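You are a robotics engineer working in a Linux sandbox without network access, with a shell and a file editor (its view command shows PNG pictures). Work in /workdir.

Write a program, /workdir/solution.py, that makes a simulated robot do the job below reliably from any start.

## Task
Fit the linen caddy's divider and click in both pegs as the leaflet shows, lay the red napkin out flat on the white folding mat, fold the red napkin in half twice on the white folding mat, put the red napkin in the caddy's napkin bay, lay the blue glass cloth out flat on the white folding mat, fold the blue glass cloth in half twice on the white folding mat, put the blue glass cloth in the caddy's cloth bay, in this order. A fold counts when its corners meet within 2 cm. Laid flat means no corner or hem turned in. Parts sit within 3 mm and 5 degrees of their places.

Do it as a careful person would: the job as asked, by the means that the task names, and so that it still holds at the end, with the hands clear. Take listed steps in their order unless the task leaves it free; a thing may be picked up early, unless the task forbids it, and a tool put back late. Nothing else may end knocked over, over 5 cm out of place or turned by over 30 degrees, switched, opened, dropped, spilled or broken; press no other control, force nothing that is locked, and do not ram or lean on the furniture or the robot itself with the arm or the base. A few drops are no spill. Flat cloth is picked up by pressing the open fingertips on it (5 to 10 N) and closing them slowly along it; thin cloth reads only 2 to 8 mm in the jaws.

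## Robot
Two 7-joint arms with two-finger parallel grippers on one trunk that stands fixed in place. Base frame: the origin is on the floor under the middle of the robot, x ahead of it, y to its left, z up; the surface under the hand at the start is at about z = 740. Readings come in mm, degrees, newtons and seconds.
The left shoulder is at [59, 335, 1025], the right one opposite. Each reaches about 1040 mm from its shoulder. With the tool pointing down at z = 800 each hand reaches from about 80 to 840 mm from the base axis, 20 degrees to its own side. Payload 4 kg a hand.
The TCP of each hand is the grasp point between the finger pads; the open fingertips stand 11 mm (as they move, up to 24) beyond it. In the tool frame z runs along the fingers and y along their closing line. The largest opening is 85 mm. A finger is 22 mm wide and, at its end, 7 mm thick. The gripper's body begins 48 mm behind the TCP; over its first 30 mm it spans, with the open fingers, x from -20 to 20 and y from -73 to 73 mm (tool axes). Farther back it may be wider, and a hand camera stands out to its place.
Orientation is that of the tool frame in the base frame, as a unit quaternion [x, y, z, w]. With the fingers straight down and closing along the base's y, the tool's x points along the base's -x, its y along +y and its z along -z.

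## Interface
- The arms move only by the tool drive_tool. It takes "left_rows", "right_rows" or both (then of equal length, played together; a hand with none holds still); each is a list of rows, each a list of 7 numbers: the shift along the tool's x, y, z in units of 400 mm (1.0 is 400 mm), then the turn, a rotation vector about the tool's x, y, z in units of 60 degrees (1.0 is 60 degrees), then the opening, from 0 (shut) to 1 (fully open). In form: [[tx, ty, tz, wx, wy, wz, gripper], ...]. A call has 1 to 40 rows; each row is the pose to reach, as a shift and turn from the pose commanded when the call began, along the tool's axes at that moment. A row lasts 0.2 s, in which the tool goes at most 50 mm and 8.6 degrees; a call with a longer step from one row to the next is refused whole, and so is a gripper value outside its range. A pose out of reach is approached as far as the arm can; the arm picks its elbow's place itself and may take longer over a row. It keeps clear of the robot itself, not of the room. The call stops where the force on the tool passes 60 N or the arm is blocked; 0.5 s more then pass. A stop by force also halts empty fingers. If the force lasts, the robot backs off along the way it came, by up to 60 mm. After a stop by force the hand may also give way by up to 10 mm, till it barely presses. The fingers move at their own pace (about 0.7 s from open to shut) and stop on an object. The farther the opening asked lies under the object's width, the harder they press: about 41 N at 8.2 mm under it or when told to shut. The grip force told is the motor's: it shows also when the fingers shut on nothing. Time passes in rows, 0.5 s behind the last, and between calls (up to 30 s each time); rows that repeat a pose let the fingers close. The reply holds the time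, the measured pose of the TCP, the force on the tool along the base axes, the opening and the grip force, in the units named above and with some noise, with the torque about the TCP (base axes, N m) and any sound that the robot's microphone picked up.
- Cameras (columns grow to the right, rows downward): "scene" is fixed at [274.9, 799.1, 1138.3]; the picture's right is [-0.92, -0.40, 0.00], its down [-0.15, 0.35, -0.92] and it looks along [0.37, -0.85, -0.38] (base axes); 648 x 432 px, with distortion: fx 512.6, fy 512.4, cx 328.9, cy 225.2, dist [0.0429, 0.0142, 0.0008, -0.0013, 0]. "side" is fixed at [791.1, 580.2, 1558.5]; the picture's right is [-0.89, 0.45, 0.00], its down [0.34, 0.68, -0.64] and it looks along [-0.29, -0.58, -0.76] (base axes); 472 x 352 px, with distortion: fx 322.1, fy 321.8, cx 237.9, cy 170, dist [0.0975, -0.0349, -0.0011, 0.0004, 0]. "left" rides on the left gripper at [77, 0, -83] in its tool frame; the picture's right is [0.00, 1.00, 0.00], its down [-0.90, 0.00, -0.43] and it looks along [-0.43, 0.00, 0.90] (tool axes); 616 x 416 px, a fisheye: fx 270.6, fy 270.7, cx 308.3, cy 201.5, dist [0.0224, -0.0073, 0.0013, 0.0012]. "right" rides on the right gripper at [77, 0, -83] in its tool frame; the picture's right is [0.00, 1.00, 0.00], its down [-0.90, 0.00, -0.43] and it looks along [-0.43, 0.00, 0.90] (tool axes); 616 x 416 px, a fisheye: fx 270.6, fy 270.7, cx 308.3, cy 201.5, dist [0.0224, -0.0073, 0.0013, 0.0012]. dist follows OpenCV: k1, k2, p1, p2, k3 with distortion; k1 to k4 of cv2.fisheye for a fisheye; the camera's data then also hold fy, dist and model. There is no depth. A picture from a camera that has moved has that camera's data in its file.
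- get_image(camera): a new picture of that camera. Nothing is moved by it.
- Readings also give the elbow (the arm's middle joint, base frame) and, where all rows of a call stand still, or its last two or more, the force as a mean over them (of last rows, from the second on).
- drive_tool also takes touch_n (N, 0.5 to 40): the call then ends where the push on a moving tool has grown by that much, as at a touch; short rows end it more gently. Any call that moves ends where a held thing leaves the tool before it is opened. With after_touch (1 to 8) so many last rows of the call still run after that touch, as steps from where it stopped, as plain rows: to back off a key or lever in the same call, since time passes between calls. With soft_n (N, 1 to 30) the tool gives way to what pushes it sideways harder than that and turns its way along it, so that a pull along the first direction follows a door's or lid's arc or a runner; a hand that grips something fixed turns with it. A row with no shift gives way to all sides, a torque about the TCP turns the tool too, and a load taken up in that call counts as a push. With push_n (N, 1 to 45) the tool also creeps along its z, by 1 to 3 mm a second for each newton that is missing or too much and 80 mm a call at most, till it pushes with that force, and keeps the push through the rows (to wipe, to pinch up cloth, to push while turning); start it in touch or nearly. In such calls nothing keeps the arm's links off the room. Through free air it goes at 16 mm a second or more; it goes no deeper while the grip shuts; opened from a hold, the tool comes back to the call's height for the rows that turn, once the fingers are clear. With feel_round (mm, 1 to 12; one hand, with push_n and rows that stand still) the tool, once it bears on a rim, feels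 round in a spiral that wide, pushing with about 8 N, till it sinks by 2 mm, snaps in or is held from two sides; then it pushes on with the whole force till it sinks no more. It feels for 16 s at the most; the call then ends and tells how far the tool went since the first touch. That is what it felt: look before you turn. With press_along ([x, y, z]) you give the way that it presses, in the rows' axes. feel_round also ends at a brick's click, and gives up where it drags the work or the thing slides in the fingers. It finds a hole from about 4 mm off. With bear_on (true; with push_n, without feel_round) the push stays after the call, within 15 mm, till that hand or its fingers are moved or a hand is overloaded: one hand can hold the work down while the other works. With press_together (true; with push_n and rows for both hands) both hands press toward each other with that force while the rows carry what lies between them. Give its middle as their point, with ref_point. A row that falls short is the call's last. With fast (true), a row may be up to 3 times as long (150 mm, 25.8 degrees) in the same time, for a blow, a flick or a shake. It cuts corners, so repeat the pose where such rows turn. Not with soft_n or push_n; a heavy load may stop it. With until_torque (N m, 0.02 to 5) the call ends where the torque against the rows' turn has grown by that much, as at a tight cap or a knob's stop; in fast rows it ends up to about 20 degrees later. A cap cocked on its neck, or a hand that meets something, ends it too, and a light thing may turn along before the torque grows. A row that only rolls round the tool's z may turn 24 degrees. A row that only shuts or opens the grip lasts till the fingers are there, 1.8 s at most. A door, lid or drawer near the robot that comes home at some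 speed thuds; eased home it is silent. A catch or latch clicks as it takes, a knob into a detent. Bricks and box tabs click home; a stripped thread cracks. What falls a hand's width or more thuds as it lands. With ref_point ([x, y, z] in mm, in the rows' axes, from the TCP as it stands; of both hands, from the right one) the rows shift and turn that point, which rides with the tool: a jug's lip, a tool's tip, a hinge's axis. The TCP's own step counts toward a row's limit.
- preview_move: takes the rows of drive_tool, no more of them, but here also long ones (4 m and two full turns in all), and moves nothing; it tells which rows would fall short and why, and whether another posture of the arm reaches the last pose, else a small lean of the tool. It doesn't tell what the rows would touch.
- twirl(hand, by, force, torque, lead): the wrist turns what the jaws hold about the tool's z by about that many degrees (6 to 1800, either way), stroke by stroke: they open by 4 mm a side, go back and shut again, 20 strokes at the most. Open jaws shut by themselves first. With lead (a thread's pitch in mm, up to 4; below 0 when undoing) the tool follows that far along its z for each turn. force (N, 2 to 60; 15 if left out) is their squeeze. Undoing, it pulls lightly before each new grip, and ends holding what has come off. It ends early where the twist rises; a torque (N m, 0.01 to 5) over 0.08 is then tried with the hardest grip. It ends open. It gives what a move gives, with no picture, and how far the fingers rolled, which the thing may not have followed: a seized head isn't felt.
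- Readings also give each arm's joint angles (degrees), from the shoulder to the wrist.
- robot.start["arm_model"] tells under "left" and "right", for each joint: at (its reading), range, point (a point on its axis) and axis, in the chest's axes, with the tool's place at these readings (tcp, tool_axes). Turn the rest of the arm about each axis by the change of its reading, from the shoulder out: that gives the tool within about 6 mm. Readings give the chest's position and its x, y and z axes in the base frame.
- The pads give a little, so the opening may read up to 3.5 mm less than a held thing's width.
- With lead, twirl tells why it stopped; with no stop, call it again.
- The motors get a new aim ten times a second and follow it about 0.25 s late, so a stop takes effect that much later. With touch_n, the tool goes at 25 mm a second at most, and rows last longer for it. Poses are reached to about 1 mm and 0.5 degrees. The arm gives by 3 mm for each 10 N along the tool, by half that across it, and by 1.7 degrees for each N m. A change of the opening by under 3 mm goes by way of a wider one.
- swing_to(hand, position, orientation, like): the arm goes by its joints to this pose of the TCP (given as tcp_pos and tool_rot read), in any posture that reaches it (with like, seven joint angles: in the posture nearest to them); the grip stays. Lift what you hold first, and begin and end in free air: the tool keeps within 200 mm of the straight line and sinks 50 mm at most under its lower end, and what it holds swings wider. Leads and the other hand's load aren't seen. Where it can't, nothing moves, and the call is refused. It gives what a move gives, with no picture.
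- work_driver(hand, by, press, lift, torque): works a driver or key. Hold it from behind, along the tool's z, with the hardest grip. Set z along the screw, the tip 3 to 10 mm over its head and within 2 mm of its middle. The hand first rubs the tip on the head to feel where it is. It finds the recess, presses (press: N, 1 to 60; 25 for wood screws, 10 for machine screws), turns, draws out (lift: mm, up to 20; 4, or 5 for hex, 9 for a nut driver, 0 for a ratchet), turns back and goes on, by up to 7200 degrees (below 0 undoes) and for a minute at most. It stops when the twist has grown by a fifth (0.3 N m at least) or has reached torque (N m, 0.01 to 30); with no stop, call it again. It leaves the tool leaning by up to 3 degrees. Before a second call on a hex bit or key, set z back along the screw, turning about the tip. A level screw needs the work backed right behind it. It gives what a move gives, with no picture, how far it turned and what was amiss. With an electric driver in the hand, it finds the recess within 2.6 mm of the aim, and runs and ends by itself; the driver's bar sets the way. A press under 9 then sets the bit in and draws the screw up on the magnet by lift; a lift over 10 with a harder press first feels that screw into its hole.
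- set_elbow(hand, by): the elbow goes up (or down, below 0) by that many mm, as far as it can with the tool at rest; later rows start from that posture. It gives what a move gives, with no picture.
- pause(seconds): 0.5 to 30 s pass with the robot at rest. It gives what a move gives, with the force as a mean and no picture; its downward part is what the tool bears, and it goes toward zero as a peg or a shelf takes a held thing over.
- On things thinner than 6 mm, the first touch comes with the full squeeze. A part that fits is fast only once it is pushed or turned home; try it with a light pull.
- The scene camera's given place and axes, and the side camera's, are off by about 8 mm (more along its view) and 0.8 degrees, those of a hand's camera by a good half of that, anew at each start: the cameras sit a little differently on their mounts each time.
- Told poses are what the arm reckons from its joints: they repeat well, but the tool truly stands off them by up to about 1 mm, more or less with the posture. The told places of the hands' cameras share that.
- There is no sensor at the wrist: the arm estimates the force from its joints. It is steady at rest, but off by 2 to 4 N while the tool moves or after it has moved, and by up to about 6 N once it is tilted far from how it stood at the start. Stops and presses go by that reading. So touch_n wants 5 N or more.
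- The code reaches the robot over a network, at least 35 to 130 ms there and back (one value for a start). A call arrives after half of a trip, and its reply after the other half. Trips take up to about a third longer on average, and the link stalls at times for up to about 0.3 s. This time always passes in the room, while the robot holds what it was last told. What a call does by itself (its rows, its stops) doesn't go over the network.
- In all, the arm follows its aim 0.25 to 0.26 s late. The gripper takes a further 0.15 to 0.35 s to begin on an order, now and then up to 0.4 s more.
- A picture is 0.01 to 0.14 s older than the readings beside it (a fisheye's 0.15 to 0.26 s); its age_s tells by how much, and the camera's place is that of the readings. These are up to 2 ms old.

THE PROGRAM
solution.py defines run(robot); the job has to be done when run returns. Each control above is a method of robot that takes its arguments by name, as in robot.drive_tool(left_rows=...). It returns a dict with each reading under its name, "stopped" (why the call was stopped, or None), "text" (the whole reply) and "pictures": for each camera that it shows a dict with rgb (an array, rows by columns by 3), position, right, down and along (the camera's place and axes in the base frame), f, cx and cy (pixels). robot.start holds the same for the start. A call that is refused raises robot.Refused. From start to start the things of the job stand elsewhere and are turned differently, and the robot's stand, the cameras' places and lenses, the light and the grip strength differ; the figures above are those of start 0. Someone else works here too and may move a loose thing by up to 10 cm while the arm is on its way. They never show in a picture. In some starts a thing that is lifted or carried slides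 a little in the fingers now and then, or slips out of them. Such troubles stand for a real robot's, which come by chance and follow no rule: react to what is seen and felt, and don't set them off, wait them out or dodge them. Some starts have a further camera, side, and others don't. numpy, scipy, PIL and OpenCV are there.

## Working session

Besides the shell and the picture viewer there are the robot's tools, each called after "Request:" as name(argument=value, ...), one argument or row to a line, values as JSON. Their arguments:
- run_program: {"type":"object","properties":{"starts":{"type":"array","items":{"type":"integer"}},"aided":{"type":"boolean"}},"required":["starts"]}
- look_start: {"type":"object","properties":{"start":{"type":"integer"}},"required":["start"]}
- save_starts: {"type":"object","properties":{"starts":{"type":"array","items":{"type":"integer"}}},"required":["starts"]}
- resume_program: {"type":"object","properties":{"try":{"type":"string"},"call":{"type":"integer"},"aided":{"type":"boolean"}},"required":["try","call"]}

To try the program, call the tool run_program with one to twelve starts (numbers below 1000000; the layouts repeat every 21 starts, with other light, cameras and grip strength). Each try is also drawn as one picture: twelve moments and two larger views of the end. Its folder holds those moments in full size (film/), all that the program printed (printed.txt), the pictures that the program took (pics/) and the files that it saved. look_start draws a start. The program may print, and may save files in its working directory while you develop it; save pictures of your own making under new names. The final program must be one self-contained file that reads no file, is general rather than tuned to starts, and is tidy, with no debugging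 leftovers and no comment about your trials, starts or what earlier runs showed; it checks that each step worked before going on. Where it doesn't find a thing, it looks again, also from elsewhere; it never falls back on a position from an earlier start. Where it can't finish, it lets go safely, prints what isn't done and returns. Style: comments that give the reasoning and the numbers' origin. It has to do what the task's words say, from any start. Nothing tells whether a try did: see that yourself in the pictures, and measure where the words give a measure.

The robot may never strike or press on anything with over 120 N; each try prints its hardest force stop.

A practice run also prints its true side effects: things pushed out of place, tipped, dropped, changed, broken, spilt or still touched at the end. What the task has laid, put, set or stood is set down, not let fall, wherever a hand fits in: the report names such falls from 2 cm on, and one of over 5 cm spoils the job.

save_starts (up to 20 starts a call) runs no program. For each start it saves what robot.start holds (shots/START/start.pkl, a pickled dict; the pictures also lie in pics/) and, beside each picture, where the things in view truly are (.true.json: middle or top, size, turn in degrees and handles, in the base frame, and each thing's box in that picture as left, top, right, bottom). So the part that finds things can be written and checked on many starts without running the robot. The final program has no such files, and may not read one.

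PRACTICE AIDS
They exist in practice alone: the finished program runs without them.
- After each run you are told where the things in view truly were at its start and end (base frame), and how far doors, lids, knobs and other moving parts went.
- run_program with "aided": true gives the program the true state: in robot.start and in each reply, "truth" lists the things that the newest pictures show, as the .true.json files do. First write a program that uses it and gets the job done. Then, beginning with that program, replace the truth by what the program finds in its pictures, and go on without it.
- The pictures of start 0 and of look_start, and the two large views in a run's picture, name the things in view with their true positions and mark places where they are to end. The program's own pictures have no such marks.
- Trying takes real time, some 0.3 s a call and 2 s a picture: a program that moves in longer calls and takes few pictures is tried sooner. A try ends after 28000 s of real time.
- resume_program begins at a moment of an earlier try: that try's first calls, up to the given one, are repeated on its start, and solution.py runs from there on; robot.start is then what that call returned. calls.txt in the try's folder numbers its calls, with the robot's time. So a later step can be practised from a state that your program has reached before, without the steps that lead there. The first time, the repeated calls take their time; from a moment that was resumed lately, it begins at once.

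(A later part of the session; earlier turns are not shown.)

```bash
cd /workdir; ls; wc -l src/*.py dev/devhead.py dev/e70.py dev/e69.py; cat dev/mk.sh; cat dev/e70.py
```

```text
__pycache__
dev
log.txt
pics
runs
shots
solution.py
src
src_v1
src_v10
src_v2
src_v3
src_v4
src_v5
src_v6
src_v7
src_v8
src_v9
start0
view
   119 src/10_geometry.py
   366 src/20_motion.py
   168 src/30_eyes.py
   199 src/40_find.py
    87 src/50_bench.py
   105 src/70_outline.py
   272 src/75_hands.py
    67 src/78_touch.py
   382 src/79_parts.py
   274 src/80_cloth.py
   229 src/85_fold.py
    44 src/88_stow.py
   199 dev/devhead.py
    13 dev/e70.py
    24 dev/e69.py
  2548 total
#!/bin/bash
# mk.sh experiment.py -> solution.py (library + dev helpers + experiment); also dev/lib.py
cd /workdir
cat src/[1-8]*.py dev/devhead.py > dev/lib.py
[ -n "$1" ] && cat dev/lib.py "$1" > solution.py && python3 -m py_compile solution.py
exit 0
import traceback
def run(robot):
    k=START()//21; rng=np.random.default_rng(START())
    if k%3==1: DROPS.append(('divider',[rng.uniform(-20,140),rng.uniform(-280,0),15],rng.uniform(-30,30)))
    if k%3==2: DROPS.append(('blue',[rng.uniform(-120,0),rng.uniform(-250,-20),10],0)); DROPS.append(('red',[rng.uniform(-20,80),rng.uniform(-150,0),10],0))
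    bench=Bench(robot)
    try:
        bench.survey(); print('T survey',bench.bot.state['time_s'])
        fit_divider(bench); print('T divider',bench.bot.state['time_s'])
        for c in ('blue','red'): fit_peg_home(bench,c); print('T',c,bench.bot.state['time_s'])
        bench.measure_caddy(); print('ALLDONE cpu %.0f'%time.process_time())
    except Setback as e: print('SETBACK', e)
    except Exception: print(traceback.format_exc())
```

```bash
cd /workdir; cat src/10_geometry.py src/20_motion.py src/30_eyes.py
```

```text
import collections
import itertools

import numpy as np
import cv2
from scipy import ndimage, optimize
from scipy.spatial.transform import Rotation

HANDS = ('left', 'right')
SIDE = {'left': 1, 'right': -1}
UP = np.array([0.0, 0.0, 1.0])


# ---------------------------------------------------------------- geometry

def unit(v):
    v = np.asarray(v, float)
    return v / (np.linalg.norm(v, axis=-1, keepdims=True) + 1e-12)


def heading(degrees):
    """Level unit vector; 0 is straight ahead, 90 is the robot's left."""
    return np.array([np.cos(np.radians(degrees)), np.sin(np.radians(degrees)), 0.0])


def bearing(v):
    return float(np.degrees(np.arctan2(v[1], v[0])))


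def wrap(degrees, period=360.0):
    return (degrees + period / 2) % period - period / 2


def at(point, z):
    return np.array([point[0], point[1], z], float)


def grid(*values):
    return np.stack(np.meshgrid(*values, indexing='ij'), -1).reshape(-1, len(values)).astype(float)


def length(v):
    return np.linalg.norm(v, axis=-1)


def angle(a, b):
    return np.degrees(np.arccos(np.clip((unit(a) * unit(b)).sum(-1), -1, 1)))


def turn(axis, degrees):
    cross, radians = np.cross(np.eye(3), unit(axis)), np.radians(degrees)[..., None, None]
    return np.eye(3) + np.sin(radians) * cross + (1 - np.cos(radians)) * (cross @ cross)


def tool(yaw, lean=0.0):
    """Tool axes with the fingers down and the camera on the side `yaw`.

    `lean` swings the fingertips toward that side. It turns about the closing line, so both
    fingertips stay at one height."""
    return turn(UP, yaw) @ turn([0, 1, 0], -lean) @ np.diag([1.0, -1.0, -1.0])


def leaning(yaw, lean):
    """Like tool(), with the fingertips swung along a level vector whose length is in degrees."""
    return Rotation.from_rotvec(np.radians(np.cross(lean, UP))).as_matrix() @ tool(yaw)


def yaw_and_lean(axes):
    """The inverse of leaning()."""
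    level = at(axes[:, 2], 0)
    lean = unit(level) * np.degrees(np.arctan2(np.linalg.norm(level), -axes[2, 2]))
    return bearing(Rotation.from_rotvec(np.radians(np.cross(UP, lean))).apply(axes[:, 0])), lean


def project(cam, points):
    """Pixels at which a camera shows points of the base frame."""
    d = np.asarray(points, float) - cam['position']
    x, y, z = d @ cam['right'], d @ cam['down'], d @ cam['along']
    k = cam['dist']
    if cam['model'] == 'fisheye':
        r = np.hypot(x, y) + 1e-9
        t = np.arctan2(r, z)
        t2 = t * t
        s = t * (1 + t2 * (k[0] + t2 * (k[1] + t2 * (k[2] + t2 * k[3])))) / r
        u, v = x * s, y * s
    else:
        z = np.maximum(z, 1e-3)
        x, y = np.clip(x / z, -2, 2), np.clip(y / z, -2, 2)
        r2 = x * x + y * y
        s = 1 + r2 * (k[0] + r2 * (k[1] + r2 * k[4]))
        u = x * s + 2 * k[2] * x * y + k[3] * (r2 + 2 * x * x)
        v = y * s + k[2] * (r2 + 2 * y * y) + 2 * k[3] * x * y
    return np.stack([cam['f'] * u + cam['cx'], cam['fy'] * v + cam['cy']], -1)


def rays(cam, pixels):
    """Unit directions in the base frame along which pixels look."""
    pixels = np.asarray(pixels, float)
    flat = pixels.reshape(-1, 2)
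    x, y = (flat[:, 0] - cam['cx']) / cam['f'], (flat[:, 1] - cam['cy']) / cam['fy']
    k = cam['dist']
    if cam['model'] == 'fisheye':
        r = np.hypot(x, y) + 1e-12
        t = r
        for _ in range(6):
            t2 = t * t
            t = r / (1 + t2 * (k[0] + t2 * (k[1] + t2 * (k[2] + t2 * k[3]))))
        d = np.stack([np.sin(t) * x / r, np.sin(t) * y / r, np.cos(t)], -1)
    else:
        q = cv2.undistortPoints(np.stack([x, y], -1)[:, None], np.eye(3), np.array(k, float))[:, 0]
        d = unit(np.c_[q, np.ones(len(q))])
    return (d @ np.array([cam['right'], cam['down'], cam['along']])).reshape(*pixels.shape[:-1], 3)


def on_level(cam, pixels, z):
    """Where pixels meet the level plane at height z."""
    d = rays(cam, pixels)
    return cam['position'] + d * ((z - cam['position'][2]) / np.minimum(d[..., 2], -1e-3))[..., None]


# ---------------------------------------------------------------- arms

TIP = 23.5  # the fingertips' distance beyond the TCP at openings up to 40 mm
CAMERA = np.array([77.0, 0.0, -83.0])  # a hand camera's place in its tool frame


def finger_reach(opening):
    """The same at any opening: each finger swings on a 57 mm link, which leaves 11 mm when wide open."""
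    return TIP - 56.7 + np.sqrt(57 ** 2 - (opening / 2 - 6) ** 2)


class Setback(Exception):
    """A step went wrong; the hands let go, and it is tried again from a new look."""


class Unreached(Setback):
    """An arm can't go the way that was asked."""


def clearance(place, axes, opening, obstacles):
    """The least distance from the hand to obstacles, given as (one end, other end, radius, top)."""
    gap = opening / 2
    sections = [(11, gap, TIP), (11, gap + 7, TIP), (11, gap + 8, 10), (12, gap + 9, 2), (12, gap + 10, -5), (16, gap + 18, -12),
                (18, gap + 22, -20), (19, gap + 27, -33), (20, gap + 32, -48), (20, 0, -48), (38, 45, -78), (38, 0, -78)]
    points = np.array([(a * x, b * y, z) for x, y, z in sections for a in (-1, 1) for b in (-1, 1)]
                      + [CAMERA + (x, y, z) for x in (-14, 14) for y in (-20, 20) for z in (-14, 14)])
    points = points @ np.swapaxes(axes, -1, -2) + place[..., None, :]
    least = np.full(place.shape[:-1], np.inf)
    for one, other, radius, top in obstacles:
        line, offsets = (other - one)[:2], (points - one)[..., :2]
        share = np.clip(offsets @ line / (line @ line + 1e-9), 0, 1)
        beside = length(offsets - share[..., None] * line) - radius
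        least = np.minimum(least, np.maximum(beside, points[..., 2] - top).min(-1))
    return least


class ArmModel:
    """The joint chain of robot.start['arm_model'], used to judge reach and to name postures."""

    def __init__(self, model, chest, chest_axes):
        axes = np.array(chest_axes, float).T
        self.points = np.array(model['point']) @ axes.T + chest
        self.axes = unit(np.array(model['axis']) @ axes.T)
        self.rest = np.array(model['at'], float)
        self.limits = np.array(model['range'], float)
        self.tcp = axes @ model['tcp'] + chest
        self.tool = axes @ np.array(model['tool_axes']).T
        self.shoulder = at(self.points[0], self.points[1][2])
        self.upper = np.linalg.norm(self.points[3] - self.points[1])
        self.fore = np.linalg.norm(self.points[5] - self.points[3])
        self.hand = np.linalg.norm(self.tcp - self.points[5])

    def forward(self, angles):
        """Tool place, tool axes and Jacobian (mm and radians) at these joint angles."""
        rot, shift, points, axes = np.eye(3), np.zeros(3), [], []
        steps = Rotation.from_rotvec(self.axes * np.radians(angles - self.rest)[:, None]).as_matrix()
        for point, axis, step in zip(self.points, self.axes, steps):
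            points.append(rot @ point + shift)
            axes.append(rot @ axis)
            shift = shift + rot @ (point - step @ point)
            rot = rot @ step
        tcp = rot @ self.tcp + shift
        return tcp, rot @ self.tool, np.r_[np.cross(axes, tcp - np.array(points)).T, np.array(axes).T]

    def posture(self, place, axes):
        """Elbow-up joint angles for a pose: the posture with the most room to every joint limit."""
        way = bearing(place - self.hand * axes[:, 2] - self.shoulder)
        angles = np.array([way * self.axes[0][2], 40.0, 0.0, 80.0, 0.0, 50.0, 0.0])
        weight = np.array([1, 1, 1, 300, 300, 300.0])
        for _ in range(60):
            tcp, rot, jacobian = self.forward(angles)
            miss = np.r_[place - tcp, Rotation.from_matrix(axes @ rot.T).as_rotvec()] * weight
            if np.linalg.norm(miss) < 0.5:
                break
            jacobian = jacobian * weight[:, None]
            jacobian[:, 2] = 0  # the upper arm doesn't roll, which keeps the elbow on top
            step = np.degrees(jacobian.T @ np.linalg.solve(jacobian @ jacobian.T + 400 * np.eye(6), miss))
            angles = np.clip(angles + step * min(1, 25 / np.abs(step).max()), *self.limits.T)
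        return angles

    def elbow(self, wrist):
        """Where the elbow is when it stays on top."""
        span, line = length(wrist - self.shoulder)[..., None], unit(wrist - self.shoulder)
        along = np.clip((self.upper ** 2 - self.fore ** 2 + span ** 2) / (2 * span), -self.upper, self.upper)
        return self.shoulder + along * line + np.sqrt(self.upper ** 2 - along ** 2) * unit(UP - line[..., 2:] * line)

    def wrist(self, place, axes):
        """The wrist's place and the angles of its three joints, the first of them without its sign."""
        wrist = place - self.hand * axes[..., 2]
        forearm = wrist - self.elbow(wrist)
        hinge = np.cross(axes[..., 2], forearm)
        return (wrist, angle(hinge, np.cross(wrist - self.shoulder, UP)), angle(forearm, axes[..., 2]),
                np.degrees(np.arctan2((hinge * axes[..., 0]).sum(-1), (hinge * axes[..., 1]).sum(-1))))

    def slack(self, place, axes):
        """How comfortably poses are reached, in mm (a degree counts as 3 mm); below 0 they aren't."""
        wrist, twist, bend, roll = self.wrist(place, axes)
        span, trunk = length(wrist - self.shoulder), np.hypot(wrist[..., 0], np.maximum(wrist[..., 2] - self.shoulder[2], 0))
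        ahead = ((self.elbow(wrist) - self.shoulder) * unit((wrist - self.shoulder) * [1, 1, 0])).sum(-1)
        # The elbow's limit of 145 degrees leaves a span of 245 mm, an upright upper arm and a straight
        # wrist are singular, and the two roll joints end at 175 degrees.
        return np.minimum.reduce([self.upper + self.fore - 10 - span, span - 265, trunk - 200, ahead - 50, 3 * (112 - bend),
                                  3 * (bend - 20), 3 * (160 - np.abs(roll)), 3 * (120 - twist)])

    def balls(self, place, axes):
        """The arm at a pose as balls (x, y, z, radius): fingers, knuckles, camera, hand and links."""
        hand = np.array([(0, 20, 10, 14), (0, -20, 10, 14), (0, 32, -35, 22), (0, -32, -35, 22), (*CAMERA, 25)]
                        + [(0, 0, -z, 45) for z in range(100, 311, 70)], float)
        hand[:, :3] = hand[:, :3] @ axes.T + place
        elbow = self.elbow(hand[-1, :3])
        links = np.r_[np.linspace(hand[-1, :3], elbow, 6), np.linspace(elbow, self.shoulder, 7)]
        return np.r_[hand, np.insert(links, 3, 48, axis=1)]

    def outward(self, place):
        return unit(at(np.asarray(place) - self.shoulder, 0))

    def unwound(self, yaw, place):
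        """A yaw as the last joint has to reach it: its dead zone is with the camera toward the shoulder."""
        way = bearing(self.outward(place))
        return way + wrap(yaw - way)

    def eased(self, points, axes, ahead=0.0):
        """These axes, leaned as little as it takes to bring the spot `ahead` of the TCP to all of the points."""
        leans = np.arange(-48, 49, 4.0)
        turned = turn(np.cross(self.outward(points[-1]), UP), leans) @ axes
        slack = np.min([self.slack(point - ahead * turned[..., 2], turned) for point in points], 0)
        return turned[np.argmax(np.minimum(slack, 5) - 0.2 * np.abs(leans))]

    def easy(self, point, yaw, ahead=0.0, liked=0.0):
        """The pose nearest to upright that brings the spot `ahead` of the TCP to a point with room to spare."""
        def pose(lean):
            axes = leaning(yaw, lean * self.outward(point))
            return point - ahead * axes[:, 2], axes
        return pose(max(np.arange(-45, 66, 3.0), key=lambda a: min(self.slack(*pose(a)), 25) - 0.1 * abs(a - liked)))


class Robot:
    """The robot's controls in terms of poses in the base frame; openings are in mm."""

    FULL = 85.0

    def __init__(self, robot):
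        self.api = robot
        self.state = dict(robot.start)
        chest = np.array(self.state['chest position'], float)
        self.arm = {h: ArmModel(self.state['arm_model'][h], chest, self.state['chest axes']) for h in HANDS}
        self.asked = {h: min(self.FULL, self.opening(h)) for h in HANDS}
        self.empty = {h: 0.0 for h in HANDS}  # what the jaws read when shut on nothing

    def place(self, hand):
        return np.array(self.state[hand + '_tcp_pos'], float)

    def axes(self, hand):
        return Rotation.from_quat(self.state[hand + '_tool_rot']).as_matrix()

    def opening(self, hand):
        return float(self.state[hand + '_opening'])

    def force(self, hand):
        return np.array(self.state[hand + '_contact_force'], float)

    def tips(self, hand):
        return self.place(hand) + TIP * self.axes(hand)[:, 2]

    def holding(self, hand, least=0.45):
        """Cloth that is about to slide out adds 0.7 mm to what empty jaws read, a whole layer 1.5 mm."""
        return self.asked[hand] == 0 and self.opening(hand) > self.empty[hand] + least

    def gap(self, left, right):
        """The room between the two arms at these poses."""
        a, b = self.arm['left'].balls(*left[:2]), self.arm['right'].balls(*right[:2])
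        return (length(a[:, None, :3] - b[:, :3]) - a[:, 3:] - b[:, 3]).min()

    def note(self, reply):
        self.state.update(reply)
        return reply

    def pause(self, seconds):
        return self.note(self.api.pause(seconds=seconds))

    def raise_elbows(self, hands):
        """Turns of the tool swing the elbow out, and then the wrist runs into its limits. True if one had to rise."""
        sunk = {h: self.arm[h].elbow(self.place(h) - self.arm[h].hand * self.axes(h)[:, 2])[2] - self.state[h + '_elbow'][2] for h in hands}
        for hand in hands:
            if sunk[hand] > 20:
                t0 = self.state['time_s']  #DEV
                self.note(self.api.set_elbow(hand=hand, by=float(sunk[hand])))
                print('   elbow', hand, round(sunk[hand]), 'dt %.1f' % (self.state['time_s'] - t0), np.round(self.state[hand + '_joint angles']).astype(int).tolist())  #DEV
        return max(sunk.values()) > 20

    def picture(self, camera):
        return self.note(self.api.get_image(camera=camera))['pictures'][camera]

    def rows(self, paths):
        """drive_tool's rows for lists of (place, axes, opening), for one hand or both together."""
        rows = {}
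        for hand, path in paths.items():
            place, axes = self.place(hand), self.axes(hand)
            rows[hand + '_rows'] = [[*(axes.T @ (p - place) / 400).tolist(),
                                     *(np.degrees(Rotation.from_matrix(axes.T @ r).as_rotvec()) / 60).tolist(),
                                     float(np.clip((width or 0) / self.FULL, 0, 1))] for p, r, width in path]
        return rows

    def reaches(self, paths):
        """Whether the robot itself finds that these poses can be passed in turn."""
        reply = self.api.preview_move(**self.rows(paths))
        if 'every row is in reach' not in reply['text']: print('  PREVIEW', reply['text'][:260].replace('\n', ' | '))  #DEV
        return 'every row is in reach' in reply['text']
< truncated lines 329-381 >
...s(170) for h in ways)), 40)
            held = [h for h in HANDS if self.holding(h)]
            reply = self.drive({h: [row[h] for _, row in rows[:count]] for h in ways}, **options)
            if 'left the tool' in (reply['stopped'] or ''):
                # Cloth that only brushed the fingers ends a call too, so it is the jaws that tell.
                self.pause(0.7)
                if any(self.asked[h] == 0 and not self.holding(h) for h in held):
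                    raise Setback('it slid from the fingers')
                print('  (left the tool, going on)')  #DEV
            elif reply['stopped'] and 'touch_n' not in options:
                raise Setback(reply['stopped'])
            elif reply['short'] and any(length(self.place(h) - legs[-1][h][0]) > 6 for h in ways):
                if raised or not self.raise_elbows(ways):
                    raise Unreached('a pose is out of reach')
                raised = True
            elif count >= len(rows) or reply['stopped'] or reply['short']:
                return reply
            reached = min(range(len(rows[:count])), key=lambda k: sum(
                length(rows[k][1][h][0] - self.place(h)) + 100 * np.linalg.norm(rows[k][1][h][1] - self.axes(h)) for h in ways))
            legs = legs[rows[min(reached + 1, len(rows) - 1)][0]:]

    def move(self, hand, place=None, axes=None, opening=None, **options):
        place = None if place is None else np.asarray(place, float)
        return self.go({hand: [(place, axes, opening)]}, **options)

    def pose(self, hand):
        return self.place(hand), self.axes(hand), self.asked[hand]

    def route(self, hand, goal, level):
        """Waypoints up to a level, across and down to a goal, leaned as little as the arm's reach demands."""
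        arm, start = self.arm[hand], self.pose(hand)
        goal = tuple(old if new is None else new for old, new in zip(start, goal))
        first, last = ((at(place, max(place[2], level)), axes, opening) for place, axes, opening in (start, goal))
        return [(place, arm.eased([place], axes), opening)
                for place, axes, opening in [first] + self.between(first, last, 5, arm)] + [goal]

    def travel(self, goals, rest=0, level=880.0):
        """Take hands to poses (place, axes, opening) over the top of everything on the table."""
        routes = {h: self.route(h, goal, level) for h, goal in goals.items()}
        orders = [[tuple(routes)]] + [[HANDS[:1], HANDS[1:]], [HANDS[1:], HANDS[:1]]] * (len(routes) == 2)

        def room(order):
            now, least = {h: self.pose(h) for h in HANDS}, 35
            for hands, k in itertools.product(order, range(7)):
                now.update({h: routes[h][k] for h in hands})
                least = min(least, self.gap(now['left'], now['right']))
            return least

        try:
            if any(self.wound(h) for h in routes):
                raise Unreached('an arm is wound up')
            for hands in max(orders, key=room):
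                self.go({h: routes[h] for h in hands}, rest=rest)
            return
        except Setback as trouble:
            print('travel:', trouble)  #DEV
            if not isinstance(trouble, Unreached):
                raise
        # The straight way leads past a joint's end or the other arm, so each arm goes by its joints.
        for hand, route in routes.items():
            if self.place(hand)[2] < level:
                self.drive({hand: [(self.place(hand) + rise * UP, *self.pose(hand)[1:]) for rise in (40, 80, 120)]})
        for hand, route in routes.items():
            if not self.swing(hand, at(route[-2][0], max(route[-2][0][2], level + 60)), route[-2][1]):
                raise Setback('the %s arm finds no way' % hand)
        self.go({h: route[-1:] for h, route in routes.items()}, rest=rest)

    def wound(self, hand):
        """Whether the shoulder or the wrist has flipped over, which leaves their joints little room."""
        return np.abs(self.state[hand + '_joint angles'])[[0, 2, 4]].max() > 125

    def parked(self, hand):
        """A pose out to the hand's own side, clear of everything that the other arm does."""
        side = 1 if hand == 'left' else -1
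        return np.array([470.0, side * 530, 960]), tool(side * 20, 10), None

    def viewing(self, hand, target, height, yaws=None, back=0.0):
        """A pose whose camera looks at a target from `height`, from as little behind it as the arm allows."""
        arm = self.arm[hand]
        way = bearing(arm.outward(target))
        options = []
        for yaw in way + np.arange(-90, 91, 30) if yaws is None else yaws:
            for behind in back + np.arange(0, 1.1 * height, 20):
                # At a lean of 17 degrees, straight down lies in the middle of the picture's free part.
                axes = tool(yaw, 17 + np.degrees(np.arctan2(behind, height)))
                place = target + height * UP - behind * heading(yaw) - axes @ CAMERA
                options.append((min(arm.slack(place, axes), 20) - 0.05 * behind - 0.02 * abs(wrap(yaw - way)), place, axes))
        return (*max(options, key=lambda option: option[0])[1:], None if self.holding(hand) else self.FULL)

    def push(self, hand, force, **options):
        """Push straight down from where the hand is."""
        return self.drive({hand: [self.pose(hand)] * 3}, push_n=force,
                          press_along=(self.axes(hand).T @ -UP).tolist(), **options)

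    def swing(self, hand, place, axes):
        """Go by the joints into the elbow-up posture; False if the robot finds no way."""
        try:
            self.note(self.api.swing_to(hand=hand, position=[float(v) for v in place],
                                        orientation=Rotation.from_matrix(axes).as_quat().tolist(),
                                        like=self.arm[hand].posture(np.asarray(place, float), axes).tolist()))
        except self.api.Refused as e:
            print('swing refused', e)  #DEV
            return False
        return True



# ---------------------------------------------------------------- pictures

TABLE = 740.0  # height of the work surface, as the robot's description gives it


def camera_axes(cam):
    return np.array([cam['right'], cam['down'], cam['along']], float).T


def remounted(cam, error):
    """A picture's camera after a shift (mm) and a turn (degrees) in its own axes."""
    axes = camera_axes(cam)
    turned = axes @ Rotation.from_rotvec(np.radians(error[3:])).as_matrix()
    return dict(cam, position=cam['position'] + axes @ error[:3],
                right=turned[:, 0], down=turned[:, 1], along=turned[:, 2])


def free_pixels(cam, place, axes, opening):
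    """The pixels of a hand's picture that lie inside the lens circle and show no gripper."""
    rows, columns = np.indices(cam['rgb'].shape[:2])
    free = (np.hypot(columns - cam['cx'], rows - cam['cy']) < 1.08 * cam['f']).astype(np.uint8)
    # Cross-sections (half width, inner y, outer y, z) of a finger and of the body, 2 mm too large.
    gap, tip = opening / 2, 26 - 13 * (opening / Robot.FULL) ** 3
    pad = [(13, gap - 2, gap + 10, tip), (14, gap - 2, gap + 12, tip - 40)]
    links = [(19, gap - 4, gap + 24, tip - 40), (20, 0, 48 + gap / 2, -62)]
    body = [(39, 0, 48, -62), (42, 0, 76, -85)]
    for side in (1, -1):
        for part in (pad, links, body):
            ends = np.array([[(x, side * y, z) for x in (-half, half) for y in np.linspace(inner, outer, 5)]
                             for half, inner, outer, z in part])
            points = np.concatenate([ends[0] + (ends[1] - ends[0]) * s for s in np.linspace(0, 1, 5)])
            cv2.fillConvexPoly(free, cv2.convexHull(project(cam, points @ axes.T + place).astype(np.int32)), 0)
    return free


class TopView:
    """A picture redrawn as seen from straight above, true to scale on the level z."""

    def __init__(self, cam, centre, half, z, scale=1.0):
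        self.cam, self.scale, self.z = cam, scale, z
        self.origin = np.array(centre[:2], float) - half
        steps = np.arange(0, 2 * half, scale)
        self.grid = np.stack(np.meshgrid(self.origin[0] + steps, self.origin[1] + steps, [z], indexing='ij'), -1)[:, :, 0]
        pixels = project(cam, self.grid).astype(np.float32)
        self.rgb = cv2.remap(cam['rgb'], pixels, None, cv2.INTER_LINEAR)
        self.seen = cv2.remap(cam['free'], pixels, None, cv2.INTER_NEAREST) > 0

    def points(self, cells):
        """Base-frame points of cells given as OpenCV gives them (column, row)."""
        flat = self.origin + np.asarray(cells, float)[..., ::-1] * self.scale
        return np.concatenate([flat, np.full_like(flat[..., :1], self.z)], -1)

    def sample(self, values, points):
        cells = (np.asarray(points, float)[..., :2] - self.origin) / self.scale
        return ndimage.map_coordinates(values.astype(np.float32), np.moveaxis(cells, -1, 0), order=1, mode='nearest')


def mount_error(pictures, centre):
    """How a hand camera sits off its told place, from pictures of one scene out of several poses.

    The rays to a feature from two poses must meet."""
    sift, found = cv2.SIFT_create(contrastThreshold=0.012), []
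    for cam in pictures:
        view = TopView(cam, centre, 450, TABLE + 10, 1.2)
        marks, looks = sift.detectAndCompute(cv2.cvtColor(view.rgb, cv2.COLOR_RGB2GRAY),
                                             ndimage.binary_erosion(view.seen, iterations=8).astype(np.uint8))
        if len(marks) > 1:
            found.append((cam, view.points([mark.pt for mark in marks]), looks))
    pairs = []
    for (one, here, looks), (other, there, others) in itertools.combinations(found, 2):
        # Things on the table are under 60 mm high, so a true match is never far off in the top view.
        nearby = (np.linalg.norm(here[:, None] - there, axis=2) < 45).astype(np.uint8)
        matches = [m[0] for m in cv2.BFMatcher().knnMatch(looks, others, k=2, mask=nearby)
                   if len(m) == 2 and m[0].distance < min(0.75 * m[1].distance, 250)]
        if matches:
            pairs.append((one, project(one, here[[m.queryIdx for m in matches]]),
                          other, project(other, there[[m.trainIdx for m in matches]])))

    def misses(error):
        """By how many pixels each pair of rays fails to meet."""
        out = [np.zeros(0)]
        for one, here, other, there in pairs:
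            one, other = remounted(one, error), remounted(other, error)
            a, b, base = rays(one, here), rays(other, there), unit(other['position'] - one['position'])
            out.append(one['f'] * np.cross(a, b) @ base / np.sqrt((np.cross(base, a) ** 2 + np.cross(base, b) ** 2).sum(1)))
        return np.concatenate(out)

    usual = np.array([4, 4, 7, 0.4, 0.4, 0.4])  # the description's figures for a hand camera
    error = np.zeros(6)
    for limit in (10, 4, 2, 1.2):
        good = np.abs(misses(error)) < limit
        error = optimize.least_squares(lambda e: np.r_[misses(e)[good] / 0.4, e / usual], error, loss='soft_l1').x
    return error


def shaded(cam, tint):
    """Add maps that run from 0 to 1 for the colours of the job; they are NaN where nothing is seen.

    They rest on colour ratios, which shadows leave alone. Against the mat's white, log(r/g) and
    log(b/g) are about (0.17, -0.25) for wood, (0.8, 0) for the red things and (-0.4, 0.4) for the
    blue ones; the divider is neutral and half as bright as the mat."""
    rgb = cv2.GaussianBlur(cam['rgb'].astype(np.float32), (0, 0), 0.7) / tint + 6
    r, b = np.log(rgb[..., 0] / rgb[..., 1]), np.log(rgb[..., 2] / rgb[..., 1])
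    light = rgb.max(2)
    neutral = np.clip(1.3 - np.hypot(r, b) / 0.2, 0, 1)
    sample = (cam['free'] > 0) & (neutral > 0.8) & (cam['rgb'].max(2) < 245)
    light /= max(np.percentile(light[sample], 80) if sample.any() else 0, np.median(light[cam['free'] > 0]))
    maps = {'red': (r + np.minimum(b, 0)) / 0.45, 'blue': np.minimum(2 * b, b - r) / 0.45, 'light': light / 2,
            'white': np.minimum(neutral, (light - 0.3) / 0.25),
            'grey': np.minimum(neutral, np.minimum((0.75 - light) / 0.2, (light - 0.1) / 0.1))}
    return dict(cam, **{name: np.where(cam['free'] > 0, np.clip(values, 0, 1), np.nan).astype(np.float32)
                        for name, values in maps.items()})


def shown(cam, name, points):
    """One of the maps of shaded() at points of the base frame."""
    return ndimage.map_coordinates(cam[name], np.moveaxis(project(cam, points)[..., ::-1], -1, 0), order=1, cval=np.nan)


class Eyes:
    """The hand cameras, corrected for how they sit on their mounts and for their colour casts."""

    def __init__(self, bot):
        self.bot = bot
        self.error = {h: np.zeros(6) for h in HANDS}
        self.tint = {h: np.ones(3, np.float32) for h in HANDS}
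        self.album = {h: [self.noted(h, bot.state['pictures'][h])] if h in bot.state['pictures'] else [] for h in HANDS}

    def noted(self, hand, cam):
        cam = {key: np.array(value) if isinstance(value, list) else value for key, value in cam.items()}
        return dict(cam, hand=hand, gripper=(self.bot.place(hand), self.bot.axes(hand), self.bot.opening(hand)))

    def masked(self, cam):
        return dict(cam, free=free_pixels(remounted(cam, self.error[cam['hand']]), *cam['gripper']))

    def corrected(self, cam):
        return shaded(remounted(self.masked(cam), self.error[cam['hand']]), self.tint[cam['hand']])

    def learn_mount(self, hand, centre):
        self.error[hand] = mount_error([self.masked(cam) for cam in self.album[hand]], centre)
        print('mount', hand, self.error[hand].round(2))  #DEV

    def learn_tint(self, hand, mat):
        """The mat is white, so its colour in the pictures is the camera's cast."""
        points = mat + grid(np.arange(-120, 121, 12), np.arange(-120, 121, 12), 0)
        colours = []
        for cam in map(self.corrected, self.album[hand]):
            columns, rows = project(cam, points[shown(cam, 'white', points) > 0.3]).astype(int).T
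            colours.append(cam['rgb'][rows, columns])
        colours = np.concatenate(colours)
        if len(colours) > 50:
            tint = np.median(colours / colours.mean(1, keepdims=True), 0)
            self.tint[hand] = tint.astype(np.float32)

    def look(self, hand, learn=None):
        """A new picture. With `learn` (the place looked at) it also serves to refine the mount."""
        cam = self.noted(hand, self.bot.picture(hand))
        if learn is not None and len(self.album[hand]) < 8:
            self.album[hand].append(cam)
            self.learn_mount(hand, learn)
        return self.corrected(cam)

    def view(self, hand, target, height, yaws=None, back=0.0, learn=False):
        """Go where the target can be seen, and look. Two rows of rest outlast the picture's age."""
        self.bot.travel({hand: self.bot.viewing(hand, target, height, yaws, back)}, rest=2)
        return self.look(hand, target if learn else None)
```

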